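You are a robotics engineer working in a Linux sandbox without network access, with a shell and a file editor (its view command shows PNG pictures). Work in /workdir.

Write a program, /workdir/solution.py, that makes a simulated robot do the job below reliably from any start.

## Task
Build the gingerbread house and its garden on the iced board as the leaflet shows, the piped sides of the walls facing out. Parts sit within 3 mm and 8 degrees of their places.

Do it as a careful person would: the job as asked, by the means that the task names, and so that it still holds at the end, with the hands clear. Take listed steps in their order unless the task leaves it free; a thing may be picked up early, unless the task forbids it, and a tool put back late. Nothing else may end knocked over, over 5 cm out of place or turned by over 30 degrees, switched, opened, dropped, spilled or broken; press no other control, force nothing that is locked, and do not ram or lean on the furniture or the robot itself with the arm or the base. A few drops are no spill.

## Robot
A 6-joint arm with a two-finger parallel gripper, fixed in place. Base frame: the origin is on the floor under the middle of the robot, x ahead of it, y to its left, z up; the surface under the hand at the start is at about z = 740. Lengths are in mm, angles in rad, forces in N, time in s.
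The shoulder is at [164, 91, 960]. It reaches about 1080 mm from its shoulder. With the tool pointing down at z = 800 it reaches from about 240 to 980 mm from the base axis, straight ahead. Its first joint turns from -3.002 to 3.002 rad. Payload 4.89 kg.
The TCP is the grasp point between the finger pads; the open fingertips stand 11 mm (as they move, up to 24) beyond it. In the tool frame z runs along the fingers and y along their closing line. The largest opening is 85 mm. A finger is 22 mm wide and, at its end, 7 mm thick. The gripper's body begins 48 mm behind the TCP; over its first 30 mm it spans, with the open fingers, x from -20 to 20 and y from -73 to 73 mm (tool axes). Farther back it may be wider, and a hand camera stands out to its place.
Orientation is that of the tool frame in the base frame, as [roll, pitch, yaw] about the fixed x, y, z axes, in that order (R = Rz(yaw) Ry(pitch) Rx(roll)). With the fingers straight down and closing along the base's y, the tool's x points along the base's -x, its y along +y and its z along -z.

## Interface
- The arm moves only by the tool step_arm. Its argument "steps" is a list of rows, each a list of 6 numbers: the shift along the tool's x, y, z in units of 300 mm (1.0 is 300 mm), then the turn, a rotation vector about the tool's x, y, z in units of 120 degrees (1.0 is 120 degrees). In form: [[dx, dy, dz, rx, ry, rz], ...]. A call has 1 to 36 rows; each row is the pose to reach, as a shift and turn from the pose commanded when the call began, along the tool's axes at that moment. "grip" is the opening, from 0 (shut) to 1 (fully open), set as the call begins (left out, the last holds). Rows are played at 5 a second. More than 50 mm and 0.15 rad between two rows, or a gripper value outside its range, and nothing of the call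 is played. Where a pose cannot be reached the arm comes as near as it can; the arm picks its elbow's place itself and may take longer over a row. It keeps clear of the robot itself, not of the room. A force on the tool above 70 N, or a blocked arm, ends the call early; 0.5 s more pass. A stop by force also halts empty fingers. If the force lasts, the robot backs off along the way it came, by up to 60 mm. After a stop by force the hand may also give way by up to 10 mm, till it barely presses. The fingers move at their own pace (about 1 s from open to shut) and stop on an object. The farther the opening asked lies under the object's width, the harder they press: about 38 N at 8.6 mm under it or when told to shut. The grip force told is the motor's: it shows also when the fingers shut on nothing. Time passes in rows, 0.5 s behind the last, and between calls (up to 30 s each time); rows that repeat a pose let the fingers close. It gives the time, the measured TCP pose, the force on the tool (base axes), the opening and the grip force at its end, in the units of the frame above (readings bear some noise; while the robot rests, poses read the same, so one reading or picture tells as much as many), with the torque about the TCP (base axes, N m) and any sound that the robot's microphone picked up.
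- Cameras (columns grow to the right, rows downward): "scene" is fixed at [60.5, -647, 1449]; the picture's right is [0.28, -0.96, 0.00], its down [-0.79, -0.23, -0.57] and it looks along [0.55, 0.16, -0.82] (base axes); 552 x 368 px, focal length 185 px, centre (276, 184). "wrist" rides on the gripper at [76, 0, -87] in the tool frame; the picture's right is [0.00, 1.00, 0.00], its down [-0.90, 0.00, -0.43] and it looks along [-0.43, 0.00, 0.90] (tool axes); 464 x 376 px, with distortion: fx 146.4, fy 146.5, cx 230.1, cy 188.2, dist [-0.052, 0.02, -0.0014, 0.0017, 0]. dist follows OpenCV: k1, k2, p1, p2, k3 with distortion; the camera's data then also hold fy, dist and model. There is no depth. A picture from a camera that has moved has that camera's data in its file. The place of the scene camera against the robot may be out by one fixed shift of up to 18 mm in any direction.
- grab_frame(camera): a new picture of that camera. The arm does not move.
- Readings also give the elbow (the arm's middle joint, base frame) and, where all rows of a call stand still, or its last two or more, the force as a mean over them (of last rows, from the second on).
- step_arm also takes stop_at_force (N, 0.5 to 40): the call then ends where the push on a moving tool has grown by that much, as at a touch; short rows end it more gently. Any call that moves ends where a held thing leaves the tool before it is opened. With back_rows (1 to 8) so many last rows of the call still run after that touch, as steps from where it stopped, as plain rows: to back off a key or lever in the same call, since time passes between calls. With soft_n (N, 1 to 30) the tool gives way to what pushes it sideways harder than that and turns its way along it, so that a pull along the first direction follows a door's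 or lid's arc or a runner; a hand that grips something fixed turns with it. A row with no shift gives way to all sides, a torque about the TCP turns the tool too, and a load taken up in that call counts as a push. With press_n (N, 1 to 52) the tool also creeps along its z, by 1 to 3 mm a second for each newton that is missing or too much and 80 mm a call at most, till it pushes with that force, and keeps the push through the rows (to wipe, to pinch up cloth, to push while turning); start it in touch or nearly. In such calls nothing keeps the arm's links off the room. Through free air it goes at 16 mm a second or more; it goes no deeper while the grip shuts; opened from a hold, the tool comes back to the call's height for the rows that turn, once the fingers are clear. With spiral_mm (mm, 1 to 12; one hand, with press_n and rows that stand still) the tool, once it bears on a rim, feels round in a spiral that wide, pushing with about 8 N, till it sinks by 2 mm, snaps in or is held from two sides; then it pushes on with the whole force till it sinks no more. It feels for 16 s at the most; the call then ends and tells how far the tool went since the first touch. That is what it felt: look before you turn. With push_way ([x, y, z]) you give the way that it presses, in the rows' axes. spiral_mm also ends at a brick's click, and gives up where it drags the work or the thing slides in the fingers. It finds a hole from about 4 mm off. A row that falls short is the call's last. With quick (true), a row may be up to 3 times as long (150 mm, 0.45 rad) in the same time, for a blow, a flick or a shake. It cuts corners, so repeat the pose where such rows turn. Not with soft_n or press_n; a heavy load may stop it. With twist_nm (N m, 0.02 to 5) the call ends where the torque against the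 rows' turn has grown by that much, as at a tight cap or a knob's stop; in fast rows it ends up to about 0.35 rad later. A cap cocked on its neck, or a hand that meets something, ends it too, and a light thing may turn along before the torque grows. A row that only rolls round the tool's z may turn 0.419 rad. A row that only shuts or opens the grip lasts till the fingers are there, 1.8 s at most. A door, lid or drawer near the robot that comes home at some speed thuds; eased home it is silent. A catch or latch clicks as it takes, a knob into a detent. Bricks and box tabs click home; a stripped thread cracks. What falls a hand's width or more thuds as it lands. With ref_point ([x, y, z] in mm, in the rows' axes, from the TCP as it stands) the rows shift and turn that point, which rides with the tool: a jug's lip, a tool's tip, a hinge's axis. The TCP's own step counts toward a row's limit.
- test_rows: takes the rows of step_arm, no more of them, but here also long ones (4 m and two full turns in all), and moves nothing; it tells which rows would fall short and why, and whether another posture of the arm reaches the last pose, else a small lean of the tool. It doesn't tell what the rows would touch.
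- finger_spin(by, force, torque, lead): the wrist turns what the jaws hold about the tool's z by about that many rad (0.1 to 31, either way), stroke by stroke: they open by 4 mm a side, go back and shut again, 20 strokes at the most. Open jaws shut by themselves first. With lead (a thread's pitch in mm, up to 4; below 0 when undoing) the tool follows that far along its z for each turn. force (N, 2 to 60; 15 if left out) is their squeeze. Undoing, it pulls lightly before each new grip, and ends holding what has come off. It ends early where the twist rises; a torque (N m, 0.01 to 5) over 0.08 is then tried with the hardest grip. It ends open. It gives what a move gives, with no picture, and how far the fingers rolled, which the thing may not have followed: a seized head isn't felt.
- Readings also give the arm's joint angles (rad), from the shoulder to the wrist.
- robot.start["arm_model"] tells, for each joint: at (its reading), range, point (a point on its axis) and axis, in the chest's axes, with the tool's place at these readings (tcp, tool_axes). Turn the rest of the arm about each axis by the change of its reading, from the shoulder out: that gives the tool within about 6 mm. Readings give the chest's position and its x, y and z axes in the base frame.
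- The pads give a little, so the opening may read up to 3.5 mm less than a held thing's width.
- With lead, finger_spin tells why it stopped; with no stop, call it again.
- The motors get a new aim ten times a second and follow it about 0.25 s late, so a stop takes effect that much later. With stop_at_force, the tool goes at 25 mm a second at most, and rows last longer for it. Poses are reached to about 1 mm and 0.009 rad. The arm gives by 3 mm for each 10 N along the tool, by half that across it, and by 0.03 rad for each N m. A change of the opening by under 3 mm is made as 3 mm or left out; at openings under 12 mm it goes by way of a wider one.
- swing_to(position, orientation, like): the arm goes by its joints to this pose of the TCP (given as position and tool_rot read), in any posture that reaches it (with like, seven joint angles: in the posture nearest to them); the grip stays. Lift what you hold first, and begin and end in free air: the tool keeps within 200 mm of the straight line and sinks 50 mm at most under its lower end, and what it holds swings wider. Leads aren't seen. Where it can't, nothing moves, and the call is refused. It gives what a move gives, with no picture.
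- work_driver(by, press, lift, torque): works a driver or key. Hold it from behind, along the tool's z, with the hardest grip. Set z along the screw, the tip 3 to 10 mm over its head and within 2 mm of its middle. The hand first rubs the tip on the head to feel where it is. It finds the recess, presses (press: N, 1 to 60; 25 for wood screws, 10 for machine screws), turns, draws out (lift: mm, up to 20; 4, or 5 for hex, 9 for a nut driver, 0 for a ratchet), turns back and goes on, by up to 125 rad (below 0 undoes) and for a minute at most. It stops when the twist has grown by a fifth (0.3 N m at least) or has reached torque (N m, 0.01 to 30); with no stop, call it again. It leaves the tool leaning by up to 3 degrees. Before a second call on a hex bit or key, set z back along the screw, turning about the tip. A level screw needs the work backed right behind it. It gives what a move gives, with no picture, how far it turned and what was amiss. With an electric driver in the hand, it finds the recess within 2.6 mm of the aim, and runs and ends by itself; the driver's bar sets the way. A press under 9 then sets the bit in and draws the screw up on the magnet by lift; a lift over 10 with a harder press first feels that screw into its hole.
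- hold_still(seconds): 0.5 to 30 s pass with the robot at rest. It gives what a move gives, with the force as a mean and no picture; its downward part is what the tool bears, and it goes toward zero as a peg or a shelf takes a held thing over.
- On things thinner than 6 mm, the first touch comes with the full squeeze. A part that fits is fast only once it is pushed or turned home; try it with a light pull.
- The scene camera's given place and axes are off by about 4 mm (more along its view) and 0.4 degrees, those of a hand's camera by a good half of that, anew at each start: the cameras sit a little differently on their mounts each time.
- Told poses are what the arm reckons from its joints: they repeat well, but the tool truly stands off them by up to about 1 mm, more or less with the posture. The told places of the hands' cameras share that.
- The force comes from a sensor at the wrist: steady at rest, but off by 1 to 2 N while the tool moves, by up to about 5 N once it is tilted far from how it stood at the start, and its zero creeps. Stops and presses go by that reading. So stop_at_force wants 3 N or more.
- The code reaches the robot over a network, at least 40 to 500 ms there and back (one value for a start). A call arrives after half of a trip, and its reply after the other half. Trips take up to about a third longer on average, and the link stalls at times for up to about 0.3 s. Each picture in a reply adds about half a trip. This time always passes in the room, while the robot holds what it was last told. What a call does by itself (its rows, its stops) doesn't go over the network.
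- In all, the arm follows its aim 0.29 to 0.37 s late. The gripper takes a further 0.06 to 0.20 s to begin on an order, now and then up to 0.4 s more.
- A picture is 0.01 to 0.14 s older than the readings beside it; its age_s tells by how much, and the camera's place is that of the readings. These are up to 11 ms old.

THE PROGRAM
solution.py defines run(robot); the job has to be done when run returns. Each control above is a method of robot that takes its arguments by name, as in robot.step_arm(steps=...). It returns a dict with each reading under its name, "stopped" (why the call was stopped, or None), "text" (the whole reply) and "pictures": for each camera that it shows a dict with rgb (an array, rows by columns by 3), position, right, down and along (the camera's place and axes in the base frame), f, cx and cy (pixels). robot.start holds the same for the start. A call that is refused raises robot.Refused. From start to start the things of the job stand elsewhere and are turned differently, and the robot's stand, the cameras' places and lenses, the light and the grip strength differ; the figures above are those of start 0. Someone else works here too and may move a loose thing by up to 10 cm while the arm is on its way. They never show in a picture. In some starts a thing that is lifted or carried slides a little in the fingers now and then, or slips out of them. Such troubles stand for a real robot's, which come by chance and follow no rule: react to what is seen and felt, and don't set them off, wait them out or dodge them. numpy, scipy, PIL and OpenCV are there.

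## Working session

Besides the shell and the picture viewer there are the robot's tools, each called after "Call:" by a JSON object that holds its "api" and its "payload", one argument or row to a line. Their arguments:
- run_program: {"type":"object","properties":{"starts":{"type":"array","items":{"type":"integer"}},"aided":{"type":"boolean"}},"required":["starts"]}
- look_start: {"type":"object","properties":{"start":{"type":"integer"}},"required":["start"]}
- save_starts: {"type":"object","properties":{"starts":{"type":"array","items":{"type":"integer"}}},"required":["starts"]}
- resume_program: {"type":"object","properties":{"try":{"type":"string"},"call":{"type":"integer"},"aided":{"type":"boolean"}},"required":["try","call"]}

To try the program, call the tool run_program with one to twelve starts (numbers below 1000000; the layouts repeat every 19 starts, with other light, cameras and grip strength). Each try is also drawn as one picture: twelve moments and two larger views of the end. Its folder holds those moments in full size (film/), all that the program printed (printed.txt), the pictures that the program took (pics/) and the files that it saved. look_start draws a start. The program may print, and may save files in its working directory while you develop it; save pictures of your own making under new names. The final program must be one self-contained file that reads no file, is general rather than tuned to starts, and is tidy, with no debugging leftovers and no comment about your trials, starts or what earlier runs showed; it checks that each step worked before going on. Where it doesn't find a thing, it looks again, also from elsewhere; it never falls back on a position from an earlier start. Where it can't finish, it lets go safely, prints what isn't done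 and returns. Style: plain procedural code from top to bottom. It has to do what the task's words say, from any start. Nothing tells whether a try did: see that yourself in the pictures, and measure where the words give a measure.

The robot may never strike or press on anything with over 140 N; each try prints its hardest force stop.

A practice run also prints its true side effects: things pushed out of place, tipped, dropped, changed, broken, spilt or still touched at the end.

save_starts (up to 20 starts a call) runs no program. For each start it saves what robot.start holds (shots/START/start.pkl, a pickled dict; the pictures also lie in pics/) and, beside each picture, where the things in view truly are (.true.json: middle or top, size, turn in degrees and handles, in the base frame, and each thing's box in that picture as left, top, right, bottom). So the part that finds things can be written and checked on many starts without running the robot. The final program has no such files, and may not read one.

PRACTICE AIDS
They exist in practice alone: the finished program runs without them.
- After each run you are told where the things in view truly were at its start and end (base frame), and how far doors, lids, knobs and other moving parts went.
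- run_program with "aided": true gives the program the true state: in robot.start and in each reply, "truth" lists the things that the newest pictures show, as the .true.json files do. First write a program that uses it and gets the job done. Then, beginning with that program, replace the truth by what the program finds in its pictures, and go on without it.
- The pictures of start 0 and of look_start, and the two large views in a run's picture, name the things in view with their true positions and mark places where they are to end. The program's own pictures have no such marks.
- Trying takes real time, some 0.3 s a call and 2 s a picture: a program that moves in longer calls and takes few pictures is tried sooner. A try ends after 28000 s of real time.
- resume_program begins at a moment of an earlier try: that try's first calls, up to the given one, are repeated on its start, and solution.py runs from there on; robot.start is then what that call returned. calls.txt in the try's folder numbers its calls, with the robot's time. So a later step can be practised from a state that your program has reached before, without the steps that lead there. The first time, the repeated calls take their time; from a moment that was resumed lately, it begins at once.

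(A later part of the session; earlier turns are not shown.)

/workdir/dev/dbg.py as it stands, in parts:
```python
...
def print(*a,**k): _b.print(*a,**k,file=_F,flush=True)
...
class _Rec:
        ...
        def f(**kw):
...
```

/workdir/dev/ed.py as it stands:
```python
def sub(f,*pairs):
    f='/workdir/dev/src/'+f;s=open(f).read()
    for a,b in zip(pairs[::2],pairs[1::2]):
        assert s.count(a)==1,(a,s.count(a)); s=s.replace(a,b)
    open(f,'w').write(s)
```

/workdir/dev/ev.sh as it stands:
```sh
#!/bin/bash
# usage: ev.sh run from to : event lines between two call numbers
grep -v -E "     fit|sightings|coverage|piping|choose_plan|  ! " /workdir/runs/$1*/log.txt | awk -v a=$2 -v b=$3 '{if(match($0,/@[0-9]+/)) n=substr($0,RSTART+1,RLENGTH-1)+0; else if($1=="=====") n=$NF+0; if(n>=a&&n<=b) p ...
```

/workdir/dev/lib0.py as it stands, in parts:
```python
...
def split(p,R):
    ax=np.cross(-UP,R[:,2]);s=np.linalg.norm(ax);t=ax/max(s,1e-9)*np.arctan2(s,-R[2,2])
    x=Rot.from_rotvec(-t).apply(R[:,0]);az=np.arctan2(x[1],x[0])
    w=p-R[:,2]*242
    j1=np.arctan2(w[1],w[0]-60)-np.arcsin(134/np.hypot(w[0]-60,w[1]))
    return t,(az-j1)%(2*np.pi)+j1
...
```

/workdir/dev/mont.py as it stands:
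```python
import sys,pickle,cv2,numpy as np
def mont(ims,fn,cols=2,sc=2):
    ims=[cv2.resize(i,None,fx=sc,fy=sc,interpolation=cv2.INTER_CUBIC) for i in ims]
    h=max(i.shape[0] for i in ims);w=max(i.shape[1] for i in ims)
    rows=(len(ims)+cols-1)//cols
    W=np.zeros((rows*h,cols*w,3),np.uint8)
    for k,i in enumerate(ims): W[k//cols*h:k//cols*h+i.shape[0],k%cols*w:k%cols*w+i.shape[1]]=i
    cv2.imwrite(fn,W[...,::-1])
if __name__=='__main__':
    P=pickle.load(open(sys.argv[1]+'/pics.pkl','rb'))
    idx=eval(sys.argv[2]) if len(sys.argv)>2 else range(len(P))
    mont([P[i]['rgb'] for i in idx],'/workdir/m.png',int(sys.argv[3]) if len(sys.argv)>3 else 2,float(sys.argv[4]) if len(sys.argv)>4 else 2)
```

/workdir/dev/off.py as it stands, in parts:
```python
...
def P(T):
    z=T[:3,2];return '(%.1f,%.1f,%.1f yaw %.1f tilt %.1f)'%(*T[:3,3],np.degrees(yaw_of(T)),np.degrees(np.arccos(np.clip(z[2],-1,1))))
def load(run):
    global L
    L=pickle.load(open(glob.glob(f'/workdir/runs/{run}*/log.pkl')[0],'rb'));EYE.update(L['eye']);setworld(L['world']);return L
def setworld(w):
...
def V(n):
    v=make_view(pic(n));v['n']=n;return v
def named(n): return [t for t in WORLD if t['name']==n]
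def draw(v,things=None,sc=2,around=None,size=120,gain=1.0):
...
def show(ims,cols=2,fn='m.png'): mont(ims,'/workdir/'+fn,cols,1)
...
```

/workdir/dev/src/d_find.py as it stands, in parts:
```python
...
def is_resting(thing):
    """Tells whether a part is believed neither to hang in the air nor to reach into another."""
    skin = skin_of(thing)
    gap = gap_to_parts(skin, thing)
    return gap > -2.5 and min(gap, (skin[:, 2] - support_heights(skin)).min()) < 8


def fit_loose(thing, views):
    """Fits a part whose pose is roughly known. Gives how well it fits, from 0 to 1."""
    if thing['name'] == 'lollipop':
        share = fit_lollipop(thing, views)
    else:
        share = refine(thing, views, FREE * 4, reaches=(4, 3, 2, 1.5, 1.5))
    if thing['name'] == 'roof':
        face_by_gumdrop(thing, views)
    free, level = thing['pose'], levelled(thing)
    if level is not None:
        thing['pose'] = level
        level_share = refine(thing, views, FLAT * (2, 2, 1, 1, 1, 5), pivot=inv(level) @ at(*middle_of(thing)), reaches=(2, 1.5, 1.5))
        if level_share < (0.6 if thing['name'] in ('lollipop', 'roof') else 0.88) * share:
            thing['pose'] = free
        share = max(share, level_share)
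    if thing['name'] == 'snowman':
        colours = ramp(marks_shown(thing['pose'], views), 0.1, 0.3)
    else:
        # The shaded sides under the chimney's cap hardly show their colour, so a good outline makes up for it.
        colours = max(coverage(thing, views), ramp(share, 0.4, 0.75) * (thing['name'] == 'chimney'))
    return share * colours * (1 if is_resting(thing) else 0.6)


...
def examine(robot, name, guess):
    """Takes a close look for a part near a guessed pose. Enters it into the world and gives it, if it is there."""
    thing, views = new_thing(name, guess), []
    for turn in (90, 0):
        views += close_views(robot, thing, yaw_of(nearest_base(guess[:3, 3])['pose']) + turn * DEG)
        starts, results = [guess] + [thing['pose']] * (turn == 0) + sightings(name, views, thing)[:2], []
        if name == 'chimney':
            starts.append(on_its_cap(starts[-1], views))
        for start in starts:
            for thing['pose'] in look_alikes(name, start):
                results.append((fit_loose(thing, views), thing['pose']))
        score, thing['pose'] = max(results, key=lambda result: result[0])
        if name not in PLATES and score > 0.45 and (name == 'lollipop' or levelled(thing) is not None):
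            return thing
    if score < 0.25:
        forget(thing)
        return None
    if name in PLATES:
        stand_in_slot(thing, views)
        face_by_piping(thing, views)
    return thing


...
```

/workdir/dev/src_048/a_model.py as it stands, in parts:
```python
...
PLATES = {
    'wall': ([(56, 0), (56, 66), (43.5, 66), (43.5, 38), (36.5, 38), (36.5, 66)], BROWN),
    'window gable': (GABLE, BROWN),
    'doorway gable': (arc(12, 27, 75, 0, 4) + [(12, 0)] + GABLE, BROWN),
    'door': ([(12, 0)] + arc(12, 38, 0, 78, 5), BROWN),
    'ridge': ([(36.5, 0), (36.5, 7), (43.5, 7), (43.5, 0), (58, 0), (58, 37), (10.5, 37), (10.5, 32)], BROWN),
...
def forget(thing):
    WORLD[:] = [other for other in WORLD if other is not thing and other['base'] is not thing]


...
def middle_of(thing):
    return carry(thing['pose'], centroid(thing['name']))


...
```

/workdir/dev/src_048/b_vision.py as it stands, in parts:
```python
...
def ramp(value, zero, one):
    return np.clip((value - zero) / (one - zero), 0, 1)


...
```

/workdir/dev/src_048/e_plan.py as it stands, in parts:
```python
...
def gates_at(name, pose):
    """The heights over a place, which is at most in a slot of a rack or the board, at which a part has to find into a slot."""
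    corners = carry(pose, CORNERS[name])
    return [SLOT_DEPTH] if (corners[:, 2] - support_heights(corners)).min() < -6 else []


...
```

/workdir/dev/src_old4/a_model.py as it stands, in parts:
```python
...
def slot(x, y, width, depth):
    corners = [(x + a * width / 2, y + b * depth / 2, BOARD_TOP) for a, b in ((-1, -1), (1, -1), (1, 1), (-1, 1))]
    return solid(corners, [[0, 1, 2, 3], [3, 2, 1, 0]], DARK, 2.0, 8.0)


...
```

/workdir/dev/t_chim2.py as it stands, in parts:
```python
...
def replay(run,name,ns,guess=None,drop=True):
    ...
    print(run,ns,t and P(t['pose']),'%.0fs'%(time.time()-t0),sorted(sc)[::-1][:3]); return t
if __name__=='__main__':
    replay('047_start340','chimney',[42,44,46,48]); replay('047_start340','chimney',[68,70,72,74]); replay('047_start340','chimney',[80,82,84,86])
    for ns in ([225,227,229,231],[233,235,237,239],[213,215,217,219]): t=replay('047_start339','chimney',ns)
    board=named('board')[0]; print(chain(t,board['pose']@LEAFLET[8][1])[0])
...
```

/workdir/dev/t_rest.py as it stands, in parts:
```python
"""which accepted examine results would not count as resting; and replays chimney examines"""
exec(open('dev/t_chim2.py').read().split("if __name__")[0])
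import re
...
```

```bash
cd /workdir && dev/ev.sh 045_start286 765 925 140 | grep -v "sink\|take@"; cat > /tmp/v5.py <<'EOF'
exec(open('dev/off.py').read())
load('045_start286'); ims=[]
for n in (812,829,845,902):
    fs=[f for f in L['fits'] if f['name']=='man' and f['views'][-1]==n]; f=max(fs,key=lambda f:f['share']); setworld(f['world']); t=min(named('man'),key=lambda t:np.linalg.norm(t['pose']-f['pose']))
    print(n,P(t['pose']),f['share'],is_resting(t))
    for k in f['views']: ims.append(draw(V(k),[t],sc=3,around=middle_of(t),size=100,gain=1.4))
show(ims,4)
EOF
python /tmp/v5.py
```

```text
 examine@769: man (184,-779,744 41/0.4) grey rack
 plan@769 cost 2.1 w 6 tool (185,-780,806 41/179) goal (393,-516,750 45/0.0) [10]
 build@784: done [1.2 0.9]
===== man 784
 plan@788 cost 1.8 w 6 tool (646,-280,800 41/180) goal (489,-419,750 -135/0.0) [10]
 DROP-man (489,-419,853 44/179)
 examine@812: man (490,-419,749 43/1.0) None
 seek@812: seek-man
 review@821: none 
===== man 821
 examine@829: man None None
 examine@845: man None None
 examine@857: man None None
 examine@865: man None None
 examine@877: man None None
 examine@889: man None None
 examine@902: man (490,-419,748 -137/0.3) None
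 seek@902: seek-man
 build@902: done [1.5 2.4]
===== lollipop 902
 examine@907: lollipop (227,-472,748 -119/80) None 
 plan@907 cost 12 w 18 tool (222,-470,768 -29/150) goal (380,-451,791 -44/0.0) [10]
 DROP-loll (259,-464,837 -9.7/154)
812 (490.7,-419.6,749.0 yaw 43.1 tilt 1.0) 0.46194459475680716 True
829 (490.0,-418.7,748.0 yaw 44.0 tilt 0.9) 0.4157132301727524 True
845 (489.7,-419.0,749.3 yaw -137.2 tilt 0.5) 0.43900772319082687 True
902 (490.2,-419.6,748.7 yaw -137.2 tilt 0.3) 0.5023274395112505 True
```

View /workdir/m.png

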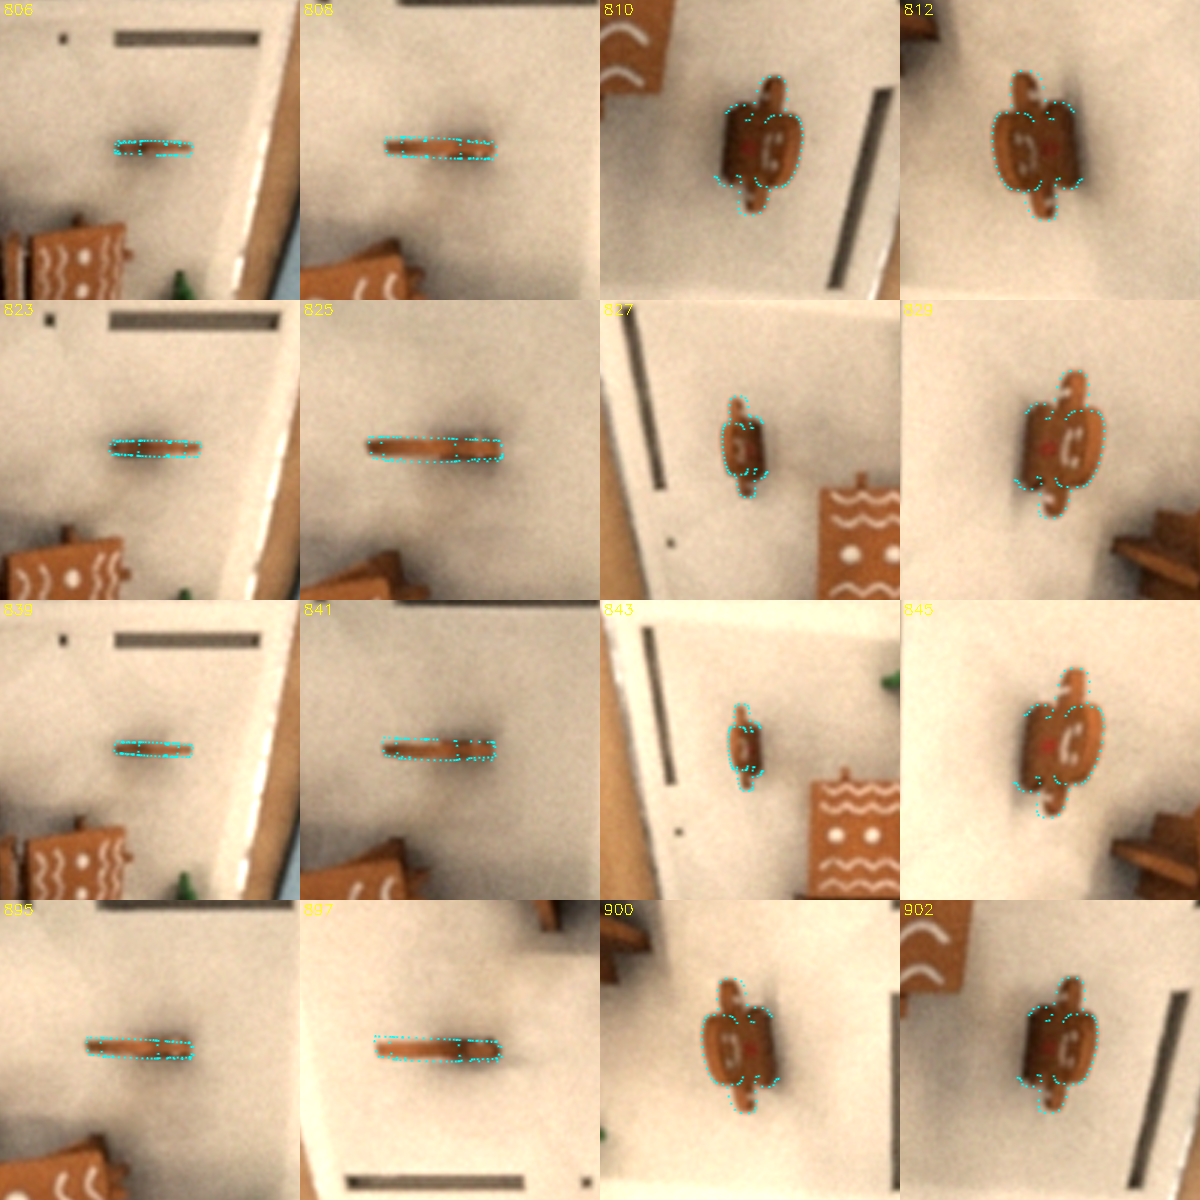

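```bash
cd /workdir && python - <<'EOF'
exec(open('dev/ed.py').read())
sub('d_find.py', '''    if score < 0.25:
        forget(thing)
''', '''    # From above, little shows of a plate that stands in a slot.
    standing = name in PLATES and thing['pose'][2, 2] > 0.98 and gates_at(name, thing['pose'])
    if score < (0.17 if standing else 0.25):
        forget(thing)
''', "ramp(share, 0.4, 0.75)", "ramp(share, 0.35, 0.65)")
EOF
cat > /tmp/t6.py <<'EOF'
exec(open('dev/t_chim2.py').read().split("if __name__")[0])
replay('045_start286','man',[823,825,827,829]); replay('045_start286','man',[839,841,843,845])
replay('047_start340','chimney',[42,44,46,48]); replay('047_start340','chimney',[68,70,72,74]); replay('047_start339','chimney',[213,215,217,219])
EOF
python /tmp/t6.py | cut -c1-170; ./mk.sh; rm -rf dev/src_048; cp -r dev/src dev/src_048
```

```text
045_start286 [823, 825, 827, 829] (488.8,-419.1,748.2 yaw -136.1 tilt 1.1) 8s [(0.23, '(490.0,-418.7,748.0 yaw 44.0 tilt 0.9)'), (0.23, '(488.8,-419.1,748.2 yaw -136.1 ti
045_start286 [839, 841, 843, 845] (488.7,-418.5,749.3 yaw -136.3 tilt 0.9) 7s [(0.22, '(488.7,-418.5,749.3 yaw -136.3 tilt 0.9)'), (0.21, '(488.7,-418.6,749.3 yaw 43.6 ti
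047_start340 [42, 44, 46, 48] (590.6,-326.0,771.5 yaw 10.3 tilt 0.0) 1s [(0.64, '(590.6,-326.0,771.5 yaw 10.3 tilt 0.0)'), (0.18, '(590.9,-327.5,771.5 yaw 100.1 tilt 0.0)
047_start340 [68, 70, 72, 74] None 9s [(0.18, '(739.3,-681.9,801.7 yaw -128.6 tilt 68.2)'), (0.15, '(739.2,-681.9,801.8 yaw -129.6 tilt 67.8)'), (0.14, '(743.8,-680.9,791
047_start339 [213, 215, 217, 219] (619.6,-75.2,771.5 yaw 118.0 tilt 180.0) 3s [(0.73, '(619.6,-75.2,771.5 yaw 118.0 tilt 180.0)'), (0.73, '(619.6,-75.2,771.5 yaw 117.9 ti
```

Call:
{"api": "run_program", "payload": {
  "starts": [339,340,343,345,348,349,350,354,355,356,360,363]
}}

```text
start 339: the program ran to its end; ended at 1415 s after 727 calls; force stops 0; side effects: none; picture: runs/048_start339/film.png
truly, at the start (base frame, mm): iced board middle [492.0, -355.0, 750.0], turned 141.0 degrees; biscuit door middle [628.0, -218.0, 769.0], turned -135.0 degrees; ridge biscuit middle [147.0, -613.0, 762.0], turned -128.0 degrees; biscuit chimney middle [752.0, 21.0, 750.0], turned -47.0 degrees; iced snowman middle [282.0, -522.0, 775.0], turned -128.0 degrees; biscuit wall middle [776.0, -147.0, 777.0], turned -135.0 degrees; doorway gable middle [815.0, -193.0, 789.0], turned -135.0 degrees; roof biscuit middle [660.0, -52.0, 764.0], turned 179.0 degrees; forked tree half middle [720.0, -288.0, 779.0], turned -135.0 degrees; pointed tree half middle [677.0, -246.0, 784.0], turned -135.0 degrees; gingerbread man middle [674.0, -172.0, 778.0], turned -135.0 degrees; biscuit fence middle [745.0, -101.0, 763.0], turned -135.0 degrees; pink lollipop middle [561.0, -129.0, 769.0], turned -135.0 degrees; biscuit wall middle [230.0, -678.0, 777.0], turned -128.0 degrees; window gable middle [280.0, -711.0, 789.0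], turned -128.0 degrees; roof biscuit middle [87.0, -539.0, 764.0], turned -128.0 degrees
truly, at the end (base frame, mm): iced board middle [492.0, -355.0, 750.0], turned 141.0 degrees; ridge biscuit middle [461.0, -394.0, 851.0], turned -129.0 degrees; biscuit chimney middle [464.0, -390.0, 876.0], turned -39.0 degrees; iced snowman middle [424.0, -260.0, 781.0], turned -39.0 degrees; doorway gable middle [486.0, -363.0, 805.0], turned 141.0 degrees; roof biscuit middle [490.0, -418.0, 836.0], turned -129.0 degrees; forked tree half middle [539.0, -471.0, 785.0], turned 141.0 degrees; pointed tree half middle [539.0, -471.0, 800.0], turned -129.0 degrees; gingerbread man middle [473.0, -280.0, 784.0], turned 141.0 degrees; biscuit fence middle [482.0, -217.0, 769.0], turned 140.0 degrees; pink lollipop middle [536.0, -261.0, 775.0], turned -144.0 degrees; window gable middle [436.0, -425.0, 805.0], turned -39.0 degrees; roof biscuit middle [431.0, -371.0, 836.0], turned -129.0 degrees; forked tree half middle [369.0, -332.0, 785.0], turned -39.0 degrees; pointed tree half middle [369.0, -332.0, 800.0], turned -129.0 degrees; gingerbread man middle [578.0, -367.0, 784.0], turned -39.0 degrees
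unconf-chim seek-chim-NONE FAIL-chim DROP-man seek-man str seek-chim-NONE FAIL-chim seek-chim miss-chim seek-chim-NONE FAIL-chim | Not in place: chimney
calls 727 real 2147 cpu 191

start 340: the program ran to its end; ended at 894 s after 449 calls; force stops 0; side effects: none; picture: runs/048_start340/film.png
truly, at the start (base frame, mm): iced board middle [414.0, -490.0, 750.0], turned 134.0 degrees; biscuit door middle [596.0, -385.0, 769.0], turned -128.0 degrees; ridge biscuit middle [104.0, -737.0, 762.0], turned -137.0 degrees; biscuit chimney middle [590.0, -326.0, 771.0], turned -170.0 degrees; biscuit wall middle [735.0, -296.0, 777.0], turned -128.0 degrees; doorway gable middle [779.0, -337.0, 789.0], turned -128.0 degrees; roof biscuit middle [645.0, -157.0, 764.0], turned -79.0 degrees; forked tree half middle [696.0, -444.0, 779.0], turned -128.0 degrees; pointed tree half middle [649.0, -407.0, 784.0], turned -128.0 degrees; gingerbread man middle [636.0, -333.0, 778.0], turned -128.0 degrees; biscuit fence middle [698.0, -255.0, 763.0], turned -128.0 degrees; pink lollipop middle [519.0, -305.0, 769.0], turned -128.0 degrees; biscuit wall middle [176.0, -814.0, 777.0], turned -137.0 degrees; window gable middle [221.0, -854.0, 789.0], turned -137.0 degrees; roof biscuit middle [96.0, -644.0, 764.0], turned -131.0 degrees; forked tree half middle [319.0, -761.0, 779.0], turned -137.0 degrees
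truly, at the end (base frame, mm): iced board middle [414.0, -490.0, 750.0], turned 134.0 degrees; ridge biscuit middle [379.0, -524.0, 852.0], turned -136.0 degrees; biscuit chimney middle [378.0, -524.0, 873.0], turned 134.0 degrees; iced snowman middle [359.0, -388.0, 781.0], turned -47.0 degrees; doorway gable middle [407.0, -497.0, 805.0], turned 134.0 degrees; roof biscuit middle [403.0, -552.0, 836.0], turned -137.0 degrees; forked tree half middle [447.0, -610.0, 785.0], turned 134.0 degrees; pointed tree half middle [447.0, -610.0, 800.0], turned -137.0 degrees; gingerbread man middle [403.0, -414.0, 784.0], turned 133.0 degrees; biscuit fence middle [420.0, -352.0, 769.0], turned 134.0 degrees; pink lollipop middle [468.0, -401.0, 775.0], turned -145.0 degrees; window gable middle [349.0, -552.0, 805.0], turned -46.0 degrees; roof biscuit middle [352.0, -497.0, 836.0], turned -137.0 degrees; forked tree half middle [295.0, -452.0, 785.0], turned -46.0 degrees; pointed tree half middle [295.0, -451.0, 800.0], turned -136.0 degrees; gingerbread man middle [498.0, -513.0, 784.0], turned -47.0 degrees
str | The house and its garden are built.
calls 449 real 1399 cpu 90

start 343: the program ran to its end; ended at 992 s after 466 calls; force stops 0; side effects: none; picture: runs/048_start343/film.png
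truly, at the start (base frame, mm): iced board middle [469.0, -504.0, 750.0], turned -135.0 degrees; biscuit door middle [597.0, -323.0, 769.0], turned -139.0 degrees; ridge biscuit middle [117.0, -701.0, 762.0], turned -139.0 degrees; biscuit chimney middle [527.0, -285.0, 771.0], turned -87.0 degrees; iced snowman middle [266.0, -636.0, 775.0], turned -139.0 degrees; biscuit wall middle [750.0, -263.0, 777.0], turned -139.0 degrees; doorway gable middle [786.0, -311.0, 789.0], turned -139.0 degrees; roof biscuit middle [680.0, -130.0, 764.0], turned 160.0 degrees; forked tree half middle [684.0, -400.0, 779.0], turned -139.0 degrees; pointed tree half middle [645.0, -355.0, 784.0], turned -139.0 degrees; gingerbread man middle [646.0, -281.0, 778.0], turned -139.0 degrees; biscuit fence middle [721.0, -215.0, 763.0], turned -139.0 degrees; pink lollipop middle [471.0, -234.0, 746.0], turned 170.0 degrees; biscuit wall middle [186.0, -780.0, 777.0], turned -139.0 degrees; window gable middle [229.0, -822.0, 789.0], turned -139.0 degrees; roof biscuit middle [64.0, -650.0, 764.0], turned -161.0 degrees
truly, at the end (base frame, mm): iced board middle [469.0, -504.0, 750.0], turned -135.0 degrees; ridge biscuit middle [504.0, -539.0, 852.0], turned -45.0 degrees; biscuit chimney middle [504.0, -539.0, 872.0], turned -135.0 degrees; iced snowman middle [368.0, -562.0, 781.0], turned -135.0 degrees; doorway gable middle [476.0, -511.0, 805.0], turned -135.0 degrees; roof biscuit middle [531.0, -513.0, 836.0], turned 135.0 degrees; forked tree half middle [589.0, -469.0, 785.0], turned -135.0 degrees; pointed tree half middle [588.0, -469.0, 800.0], turned 135.0 degrees; gingerbread man middle [490.0, -419.0, 784.0], turned -135.0 degrees; biscuit fence middle [466.0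, -366.0, 769.0], turned -135.0 degrees; pink lollipop middle [417.0, -415.0, 775.0], turned 47.0 degrees; window gable middle [532.0, -568.0, 805.0], turned 45.0 degrees; roof biscuit middle [477.0, -566.0, 836.0], turned 135.0 degrees; forked tree half middle [433.0, -624.0, 785.0], turned -135.0 degrees; pointed tree half middle [434.0, -624.0, 800.0], turned -45.0 degrees; gingerbread man middle [393.0, -515.0, 784.0], turned -135.0 degrees
str det-loll | The house and its garden are built.
calls 466 real 1502 cpu 104

start 345: the program ran to its end; ended at 1077 s after 477 calls; force stops 0; side effects: none; picture: runs/048_start345/film.png
truly, at the start (base frame, mm): iced board middle [426.0, -474.0, 750.0], turned -46.0 degrees; biscuit door middle [555.0, -298.0, 769.0], turned -135.0 degrees; ridge biscuit middle [91.0, -643.0, 762.0], turned -138.0 degrees; biscuit chimney middle [508.0, -213.0, 771.0], turned 49.0 degrees; iced snowman middle [240.0, -577.0, 775.0], turned -138.0 degrees; biscuit wall middle [703.0, -226.0, 777.0], turned -135.0 degrees; doorway gable middle [742.0, -272.0, 789.0], turned -135.0 degrees; roof biscuit middle [586.0, -145.0, 764.0], turned 99.0 degrees; forked tree half middle [647.0, -368.0, 779.0], turned -135.0 degrees; pointed tree half middle [604.0, -326.0, 784.0], turned -135.0 degrees; gingerbread man middle [600.0, -252.0, 778.0], turned -135.0 degrees; biscuit fence middle [671.0, -180.0, 763.0], turned -135.0 degrees; pink lollipop middle [432.0, -249.0, 762.0], turned -34.0 degrees; biscuit wall middle [161.0, -722.0, 777.0], turned -138.0 degrees; window gable middle [205.0, -763.0, 789.0], turned -138.0 degrees; roof biscuit middle [94.0, -540.0, 764.0], turned 135.0 degrees
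truly, at the end (base frame, mm): iced board middle [426.0, -474.0, 750.0], turned -46.0 degrees; biscuit door middle [430.0, -498.0, 775.0], turned -136.0 degrees; ridge biscuit middle [462.0, -439.0, 851.0], turned -136.0 degrees; biscuit chimney middle [462.0, -440.0, 872.0], turned -46.0 degrees; iced snowman middle [482.0, -576.0, 781.0], turned -46.0 degrees; biscuit wall middle [488.0, -467.0, 783.0], turned 44.0 degrees; doorway gable middle [433.0, -468.0, 805.0], turned -46.0 degrees; roof biscuit middle [488.0, -467.0, 836.0], turned 44.0 degrees; forked tree half middle [545.0, -512.0, 785.0], turned 134.0 degrees; pointed tree half middle [545.0, -512.0, 800.0], turned -136.0 degrees; gingerbread man middle [341.0, -452.0, 784.0], turned 134.0 degrees; biscuit fence middle [288.0, -477.0, 769.0], turned 134.0 degrees; pink lollipop middle [336.0, -526.0, 775.0], turned 68.0 degrees; biscuit wall middle [436.0, -412.0, 783.0], turned -136.0 degrees; window gable middle [490.0, -413.0, 805.0], turned 134.0 degrees; roof biscuit middle [436.0, -413.0, 836.0], turned -136.0 degrees
det-loll str str | The house and its garden are built.
calls 477 real 1675 cpu 117

start 348: the program ran to its end; ended at 1134 s after 479 calls; force stops 0; side effects: none; picture: runs/048_start348/film.png
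truly, at the start (base frame, mm): iced board middle [469.0, -363.0, 750.0], turned -135.0 degrees; biscuit door middle [639.0, -161.0, 769.0], turned -126.0 degrees; ridge biscuit middle [120.0, -563.0, 762.0], turned -133.0 degrees; biscuit chimney middle [855.0, -179.0, 751.0], turned 152.0 degrees; iced snowman middle [262.0, -483.0, 775.0], turned -133.0 degrees; biscuit wall middle [775.0, -68.0, 777.0], turned -126.0 degrees; doorway gable middle [820.0, -107.0, 789.0], turned -126.0 degrees; roof biscuit middle [641.0, 45.0, 764.0], turned 1.0 degrees; forked tree half middle [741.0, -216.0, 779.0], turned -126.0 degrees; pointed tree half middle [693.0, -181.0, 784.0], turned -126.0 degrees; gingerbread man middle [677.0, -108.0, 778.0], turned -126.0 degrees; biscuit fence middle [736.0, -27.0, 763.0], turned -126.0 degrees; biscuit wall middle [198.0, -634.0, 777.0], turned -133.0 degrees; window gable middle [245.0, -671.0, 789.0], turned -133.0 degrees; roof biscuit middle [77.0, -524.0, 764.0], turned -133.0 degrees; forked tree half middle [336.0, -571.0, 779.0], turned -133.0 degrees
truly, at the end (base frame, mm): iced board middle [469.0, -363.0, 750.0], turned -135.0 degrees; ridge biscuit middle [505.0, -397.0, 851.0], turned -45.0 degrees; biscuit chimney middle [504.0, -398.0, 872.0], turned -135.0 degrees; iced snowman middle [368.0, -421.0, 781.0], turned -135.0 degrees; doorway gable middle [476.0, -369.0, 805.0], turned -135.0 degrees; roof biscuit middle [531.0, -371.0, 836.0], turned -45.0 degrees; forked tree half middle [588.0, -327.0, 785.0], turned -135.0 degrees; pointed tree half middle [589.0, -327.0, 800.0], turned 135.0 degrees; gingerbread man middle [490.0, -278.0, 784.0], turned -135.0 degrees; biscuit fence middle [465.0, -224.0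, 769.0], turned -135.0 degrees; pink lollipop middle [417.0, -274.0, 775.0], turned 53.0 degrees; window gable middle [533.0, -425.0, 805.0], turned 45.0 degrees; roof biscuit middle [479.0, -424.0, 836.0], turned -45.0 degrees; forked tree half middle [433.0, -482.0, 785.0], turned -135.0 degrees; pointed tree half middle [434.0, -482.0, 800.0], turned -45.0 degrees; gingerbread man middle [393.0, -374.0, 784.0], turned -135.0 degrees
det-chim NOPLAN-loll room-loll drag-loll str | The house and its garden are built.
calls 479 real 1647 cpu 118

start 349: the program ran to its end; ended at 1032 s after 460 calls; force stops 0; side effects: none; picture: runs/048_start349/film.png
truly, at the start (base frame, mm): iced board middle [443.0, -522.0, 750.0], turned 138.0 degrees; biscuit door middle [510.0, -304.0, 769.0], turned -142.0 degrees; ridge biscuit middle [88.0, -727.0, 762.0], turned -131.0 degrees; biscuit chimney middle [619.0, -91.0, 771.0], turned -3.0 degrees; iced snowman middle [228.0, -644.0, 775.0], turned -131.0 degrees; biscuit wall middle [666.0, -251.0, 777.0], turned -142.0 degrees; doorway gable middle [699.0, -302.0, 789.0], turned -142.0 degrees; roof biscuit middle [520.0, -144.0, 764.0], turned -75.0 degrees; forked tree half middle [593.0, -385.0, 779.0], turned -142.0 degrees; pointed tree half middle [556.0, -338.0, 784.0], turned -142.0 degrees; gingerbread man middle [561.0, -264.0, 778.0], turned -142.0 degrees; biscuit fence middle [640.0, -202.0, 763.0], turned -142.0 degrees; pink lollipop middle [454.0, -208.0, 769.0], turned -142.0 degrees; biscuit wall middle [167.0, -797.0, 777.0], turned -131.0 degrees; window gable middle [215.0, -833.0, 789.0], turned -131.0 degrees; roof biscuit middle [-5.0, -666.0, 761.0], turned -129.0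 degrees
truly, at the end (base frame, mm): iced board middle [443.0, -522.0, 750.0], turned 138.0 degrees; ridge biscuit middle [410.0, -558.0, 851.0], turned -132.0 degrees; biscuit chimney middle [410.0, -559.0, 872.0], turned -42.0 degrees; iced snowman middle [379.0, -425.0, 781.0], turned -42.0 degrees; doorway gable middle [436.0, -529.0, 805.0], turned 138.0 degrees; roof biscuit middle [437.0, -584.0, 836.0], turned -132.0 degrees; forked tree half middle [486.0, -640.0, 785.0], turned 138.0 degrees; pointed tree half middle [485.0, -639.0, 800.0], turned -132.0 degrees; gingerbread man middle [426.0, -447.0, 784.0], turned 138.0 degrees; biscuit fence middle [438.0, -384.0, 769.0], turned 138.0 degrees; pink lollipop middle [489.0, -430.0, 775.0], turned -153.0 degrees; window gable middle [382.0, -589.0, 805.0], turned -42.0 degrees; roof biscuit middle [382.0, -533.0, 836.0], turned -132.0 degrees; forked tree half middle [321.0, -493.0, 785.0], turned -42.0 degrees; pointed tree half middle [320.0, -493.0, 800.0], turned -132.0 degrees; gingerbread man middle [528.0, -538.0, 784.0], turned -42.0 degrees
 | The house and its garden are built.
calls 460 real 1581 cpu 125

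start 350: the program ran to its end; ended at 1083 s after 448 calls; force stops 0; side effects: none; picture: runs/048_start350/film.png
truly, at the start (base frame, mm): iced board middle [439.0, -403.0, 750.0], turned -138.0 degrees; biscuit door middle [566.0, -185.0, 769.0], turned -142.0 degrees; ridge biscuit middle [80.0, -594.0, 762.0], turned -137.0 degrees; biscuit chimney middle [683.0, -308.0, 751.0], turned -64.0 degrees; iced snowman middle [227.0, -525.0, 775.0], turned -137.0 degrees; biscuit wall middle [722.0, -133.0, 777.0], turned -142.0 degrees; doorway gable middle [755.0, -183.0, 789.0], turned -142.0 degrees; roof biscuit middle [585.0, -38.0, 764.0], turned 176.0 degrees; forked tree half middle [649.0, -266.0, 779.0], turned -142.0 degrees; pointed tree half middle [612.0, -219.0, 784.0], turned -142.0 degrees; gingerbread man middle [617.0, -145.0, 778.0], turned -142.0 degrees; biscuit fence middle [695.0, -83.0, 763.0], turned -142.0 degrees; pink lollipop middle [510.0, -90.0, 769.0], turned -142.0 degrees; biscuit wall middle [151.0, -671.0, 777.0], turned -137.0 degrees; window gable middle [196.0, -711.0, 789.0], turned -137.0 degrees; roof biscuit middle [57.0, -516.0, 764.0], turned 55.0 degrees
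truly, at the end (base frame, mm): iced board middle [439.0, -403.0, 750.0], turned -138.0 degrees; biscuit door middle [416.0, -406.0, 775.0], turned 133.0 degrees; ridge biscuit middle [472.0, -440.0, 852.0], turned -48.0 degrees; biscuit chimney middle [472.0, -439.0, 873.0], turned 42.0 degrees; iced snowman middle [335.0, -455.0, 781.0], turned -138.0 degrees; biscuit wall middle [501.0, -415.0, 783.0], turned 132.0 degrees; doorway gable middle [446.0, -410.0, 805.0], turned -138.0 degrees; roof biscuit middle [500.0, -414.0, 836.0], turned 132.0 degrees; forked tree half middle [560.0, -374.0, 785.0], turned -138.0 degrees; pointed tree half middle [561.0, -373.0, 800.0], turned 132.0 degrees; gingerbread man middle [465.0, -319.0, 784.0], turned -138.0 degrees; biscuit fence middle [442.0, -264.0, 769.0], turned -138.0 degrees; pink lollipop middle [391.0, -311.0, 775.0], turned -174.0 degrees; biscuit wall middle [444.0, -465.0, 783.0], turned -48.0 degrees; window gable middle [499.0, -469.0, 805.0], turned 42.0 degrees; roof biscuit middle [444.0, -465.0, 836.0], turned 132.0 degrees
det-chim | The house and its garden are built.
calls 448 real 1536 cpu 91

start 354: the program ran to its end; ended at 853 s after 437 calls; force stops 0; side effects: none; picture: runs/048_start354/film.png
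truly, at the start (base frame, mm): iced board middle [575.0, -469.0, 750.0], turned -135.0 degrees; biscuit door middle [689.0, -278.0, 769.0], turned -138.0 degrees; ridge biscuit middle [245.0, -676.0, 762.0], turned -136.0 degrees; biscuit chimney middle [595.0, -203.0, 771.0], turned 51.0 degrees; iced snowman middle [391.0, -605.0, 775.0], turned -136.0 degrees; biscuit wall middle [841.0, -215.0, 777.0], turned -138.0 degrees; doorway gable middle [877.0, -263.0, 789.0], turned -138.0 degrees; roof biscuit middle [768.0, -76.0, 764.0], turned 87.0 degrees; forked tree half middle [777.0, -354.0, 779.0], turned -138.0 degrees; pointed tree half middle [737.0, -309.0, 784.0], turned -138.0 degrees; gingerbread man middle [737.0, -235.0, 778.0], turned -138.0 degrees; biscuit fence middle [811.0, -168.0, 763.0], turned -138.0 degrees; pink lollipop middle [626.0, -187.0, 769.0], turned -138.0 degrees; biscuit wall middle [317.0, -752.0, 777.0], turned -136.0 degrees; window gable middle [362.0, -792.0, 789.0], turned -136.0 degrees; roof biscuit middle [144.0, -641.0, 764.0], turned 56.0 degrees
truly, at the end (base frame, mm): iced board middle [575.0, -469.0, 750.0], turned -135.0 degrees; biscuit door middle [552.0, -472.0, 775.0], turned 135.0 degrees; ridge biscuit middle [611.0, -504.0, 852.0], turned -45.0 degrees; biscuit chimney middle [610.0, -504.0, 872.0], turned 45.0 degrees; iced snowman middle [474.0, -526.0, 781.0], turned -135.0 degrees; biscuit wall middle [638.0, -477.0, 783.0], turned 135.0 degrees; doorway gable middle [582.0, -475.0, 805.0], turned -135.0 degrees; roof biscuit middle [638.0, -477.0, 836.0], turned 135.0 degrees; forked tree half middle [696.0, -434.0, 785.0], turned -135.0 degrees; pointed tree half middle [695.0, -433.0, 800.0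], turned 135.0 degrees; gingerbread man middle [597.0, -384.0, 784.0], turned -135.0 degrees; biscuit fence middle [572.0, -331.0, 769.0], turned -135.0 degrees; pink lollipop middle [523.0, -379.0, 775.0], turned -152.0 degrees; biscuit wall middle [584.0, -531.0, 783.0], turned -45.0 degrees; window gable middle [640.0, -532.0, 805.0], turned 45.0 degrees; roof biscuit middle [585.0, -530.0, 836.0], turned 135.0 degrees
 | The house and its garden are built.
calls 437 real 1271 cpu 89

start 355: the program ran to its end; ended at 1387 s after 559 calls; force stops 0; side effects: none; picture: runs/048_start355/film.png
truly, at the start (base frame, mm): iced board middle [469.0, -434.0, 750.0], turned -135.0 degrees; biscuit door middle [596.0, -240.0, 769.0], turned -131.0 degrees; ridge biscuit middle [124.0, -610.0, 762.0], turned -135.0 degrees; biscuit chimney middle [725.0, -391.0, 750.0], turned 179.0 degrees; iced snowman middle [269.0, -535.0, 775.0], turned -135.0 degrees; biscuit wall middle [739.0, -159.0, 777.0], turned -131.0 degrees; doorway gable middle [781.0, -202.0, 789.0], turned -131.0 degrees; roof biscuit middle [565.0, -156.0, 764.0], turned 49.0 degrees; forked tree half middle [693.0, -304.0, 779.0], turned -131.0 degrees; pointed tree half middle [647.0, -265.0, 784.0], turned -131.0 degrees; gingerbread man middle [639.0, -191.0, 778.0], turned -131.0 degrees; biscuit fence middle [704.0, -115.0, 763.0], turned -131.0 degrees; biscuit wall middle [199.0, -684.0, 777.0], turned -135.0 degrees; window gable middle [245.0, -723.0, 789.0], turned -135.0 degrees; roof biscuit middle [83.0, -569.0, 764.0], turned -135.0 degrees; forked tree half middle [340.0, -627.0, 779.0], turned -135.0 degrees
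truly, at the end (base frame, mm): iced board middle [469.0, -434.0, 750.0], turned -135.0 degrees; biscuit door middle [446.0, -437.0, 775.0], turned 135.0 degrees; ridge biscuit middle [504.0, -469.0, 851.0], turned -45.0 degrees; biscuit chimney middle [505.0, -469.0, 872.0], turned -135.0 degrees; iced snowman middle [368.0, -492.0, 781.0], turned -135.0 degrees; biscuit wall middle [531.0, -442.0, 783.0], turned 135.0 degrees; doorway gable middle [476.0, -441.0, 805.0], turned -135.0 degrees; roof biscuit middle [477.0, -496.0, 836.0], turned -45.0 degrees; forked tree half middle [589.0, -398.0, 785.0], turned -135.0 degrees; pointed tree half middle [589.0, -399.0, 800.0], turned 135.0 degrees; gingerbread man middle [490.0, -348.0, 784.0], turned -135.0 degrees; biscuit fence middle [465.0, -296.0, 769.0], turned -135.0 degrees; pink lollipop middle [416.0, -343.0, 775.0], turned 37.0 degrees; biscuit wall middle [477.0, -496.0, 783.0], turned -45.0 degrees; window gable middle [532.0, -498.0, 805.0], turned 45.0 degrees; roof biscuit middle [530.0, -443.0, 836.0], turned -45.0 degrees
det-chim DROP-man seek-man det-man det-loll DROP-fenc seek-fenc | The house and its garden are built.
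calls 559 real 1976 cpu 168

start 356: the program ran to its end; ended at 1220 s after 583 calls; force stops 0; side effects: none; picture: runs/048_start356/film.png
truly, at the start (base frame, mm): iced board middle [581.0, -476.0, 750.0], turned -137.0 degrees; biscuit door middle [703.0, -284.0, 769.0], turned -133.0 degrees; ridge biscuit middle [229.0, -672.0, 762.0], turned -136.0 degrees; biscuit chimney middle [722.0, -217.0, 771.0], turned 138.0 degrees; iced snowman middle [376.0, -601.0, 775.0], turned -136.0 degrees; biscuit wall middle [848.0, -207.0, 777.0], turned -133.0 degrees; doorway gable middle [889.0, -252.0, 789.0], turned -133.0 degrees; roof biscuit middle [734.0, -59.0, 764.0], turned -12.0 degrees; forked tree half middle [797.0, -351.0, 779.0], turned -133.0 degrees; pointed tree half middle [753.0, -310.0, 784.0], turned -133.0 degrees; gingerbread man middle [747.0, -236.0, 778.0], turned -133.0 degrees; biscuit fence middle [815.0, -163.0, 763.0], turned -133.0 degrees; pink lollipop middle [561.0, -221.0, 746.0], turned 82.0 degrees; biscuit wall middle [302.0, -748.0, 777.0], turned -136.0 degrees; window gable middle [347.0, -788.0, 789.0], turned -136.0 degrees; roof biscuit middle [160.0, -612.0, 764.0], turned -122.0 degrees
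truly, at the end (base frame, mm): iced board middle [581.0, -476.0, 750.0], turned -137.0 degrees; biscuit door middle [558.0, -479.0, 775.0], turned 134.0 degrees; ridge biscuit middle [616.0, -513.0, 851.0], turned -47.0 degrees; biscuit chimney middle [615.0, -512.0, 872.0], turned 43.0 degrees; iced snowman middle [480.0, -531.0, 781.0], turned -137.0 degrees; biscuit wall middle [643.0, -486.0, 783.0], turned 134.0 degrees; doorway gable middle [588.0, -483.0, 805.0], turned -137.0 degrees; roof biscuit middle [643.0, -487.0, 836.0], turned -47.0 degrees; forked tree half middle [703.0, -445.0, 785.0], turned -137.0 degrees; pointed tree half middle [703.0, -445.0, 800.0], turned 133.0 degrees; gingerbread man middle [606.0, -391.0, 784.0], turned -137.0 degrees; biscuit fence middle [582.0, -337.0, 769.0], turned -137.0 degrees; pink lollipop middle [494.0, -421.0, 775.0], turned 75.0 degrees; window gable middle [643.0, -541.0, 805.0], turned 43.0 degrees; roof biscuit middle [588.0, -538.0, 836.0], turned -47.0 degrees; forked tree half middle [542.0, -595.0, 785.0], turned -137.0 degrees
DROP-wall seek-wall det-wall det-wall det-wall DROP-roof seek-roof str | The house and its garden are built.
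calls 583 real 1823 cpu 138

start 360: the program ran to its end; ended at 1122 s after 506 calls; force stops 0; side effects: gh trunk0 broken; picture: runs/048_start360/film.png
truly, at the start (base frame, mm): iced board middle [532.0, -368.0, 750.0], turned -135.0 degrees; biscuit door middle [685.0, -168.0, 769.0], turned -131.0 degrees; ridge biscuit middle [214.0, -561.0, 762.0], turned -135.0 degrees; biscuit chimney middle [645.0, -157.0, 771.0], turned 96.0 degrees; iced snowman middle [359.0, -486.0, 775.0], turned -135.0 degrees; biscuit wall middle [828.0, -88.0, 777.0], turned -131.0 degrees; doorway gable middle [870.0, -131.0, 789.0], turned -131.0 degrees; roof biscuit middle [673.0, -10.0, 764.0], turned 33.0 degrees; forked tree half middle [781.0, -232.0, 779.0], turned -131.0 degrees; pointed tree half middle [736.0, -193.0, 784.0], turned -131.0 degrees; gingerbread man middle [727.0, -119.0, 778.0], turned -131.0 degrees; biscuit fence middle [793.0, -44.0, 763.0], turned -131.0 degrees; biscuit wall middle [288.0, -635.0, 777.0], turned -135.0 degrees; window gable middle [334.0, -674.0, 789.0], turned -135.0 degrees; roof biscuit middle [114.0, -541.0, 764.0], turned -102.0 degrees; forked tree half middle [430.0, -578.0, 779.0], turned -135.0 degrees
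truly, at the end (base frame, mm): iced board middle [532.0, -368.0, 750.0], turned -135.0 degrees; ridge biscuit middle [568.0, -403.0, 851.0], turned -45.0 degrees; biscuit chimney middle [568.0, -403.0, 872.0], turned 45.0 degrees; iced snowman middle [433.0, -427.0, 781.0], turned -135.0 degrees; doorway gable middle [540.0, -375.0, 805.0], turned -135.0 degrees; roof biscuit middle [543.0, -430.0, 836.0], turned -45.0 degrees; forked tree half middle [653.0, -332.0, 785.0], turned -134.0 degrees; pointed tree half middle [654.0, -332.0, 800.0], turned 135.0 degrees; gingerbread man middle [554.0, -283.0, 784.0], turned -135.0 degrees; biscuit fence middle [529.0, -230.0, 769.0], turned -135.0 degrees; pink lollipop middle [480.0, -279.0, 775.0], turned 74.0 degrees; window gable middle [597.0, -431.0, 805.0], turned 45.0 degrees; roof biscuit middle [595.0, -376.0, 836.0], turned -45.0 degrees; forked tree half middle [498.0, -489.0, 785.0], turned -135.0 degrees; pointed tree half middle [499.0, -489.0, 800.0], turned -45.0 degrees; gingerbread man middle [458.0, -380.0, 784.0], turned -135.0 degrees
DROP-door seek-door det-door det-loll | The house and its garden are built.
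calls 506 real 1685 cpu 122

start 363: the program ran to its end; ended at 1155 s after 583 calls; force stops 0; side effects: none; picture: runs/048_start363/film.png
truly, at the start (base frame, mm): iced board middle [474.0, -582.0, 750.0], turned -136.0 degrees; biscuit door middle [636.0, -392.0, 769.0], turned -137.0 degrees; ridge biscuit middle [133.0, -789.0, 762.0], turned -132.0 degrees; biscuit chimney middle [591.0, -367.0, 771.0], turned 118.0 degrees; iced snowman middle [274.0, -708.0, 775.0], turned -132.0 degrees; biscuit wall middle [787.0, -326.0, 777.0], turned -137.0 degrees; doorway gable middle [824.0, -374.0, 789.0], turned -137.0 degrees; roof biscuit middle [665.0, -267.0, 764.0], turned -109.0 degrees; forked tree half middle [726.0, -466.0, 779.0], turned -137.0 degrees; pointed tree half middle [685.0, -422.0, 784.0], turned -137.0 degrees; gingerbread man middle [684.0, -347.0, 778.0], turned -137.0 degrees; biscuit fence middle [757.0, -279.0, 763.0], turned -137.0 degrees; pink lollipop middle [776.0, -81.0, 746.0], turned -121.0 degrees; biscuit wall middle [211.0, -860.0, 777.0], turned -132.0 degrees; window gable middle [259.0, -896.0, 789.0], turned -132.0 degrees; roof biscuit middle [90.0, -751.0, 764.0], turned -132.0 degrees
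truly, at the end (base frame, mm): iced board middle [474.0, -582.0, 750.0], turned -136.0 degrees; biscuit door middle [451.0, -584.0, 775.0], turned 134.0 degrees; ridge biscuit middle [509.0, -618.0, 851.0], turned -46.0 degrees; biscuit chimney middle [509.0, -618.0, 872.0], turned 44.0 degrees; iced snowman middle [373.0, -637.0, 781.0], turned -136.0 degrees; biscuit wall middle [537.0, -591.0, 783.0], turned 134.0 degrees; doorway gable middle [481.0, -588.0, 805.0], turned -136.0 degrees; roof biscuit middle [482.0, -643.0, 836.0], turned 134.0 degrees; forked tree half middle [596.0, -549.0, 785.0], turned -136.0 degrees; pointed tree half middle [596.0, -548.0, 800.0], turned 134.0 degrees; gingerbread man middle [498.0, -497.0, 784.0], turned -136.0 degrees; biscuit fence middle [474.0, -444.0, 769.0], turned -137.0 degrees; pink lollipop middle [424.0, -492.0, 775.0], turned 81.0 degrees; biscuit wall middle [482.0, -644.0, 783.0], turned -46.0 degrees; window gable middle [536.0, -646.0, 805.0], turned 44.0 degrees; roof biscuit middle [537.0, -592.0, 836.0], turned -46.0 degrees
DROP-ridg seek-ridg det-ridg DROP-ridg seek-ridg det-ridg det-ridg DROP-poin seek-poin | The house and its garden are built.
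calls 583 real 1793 cpu 160
```

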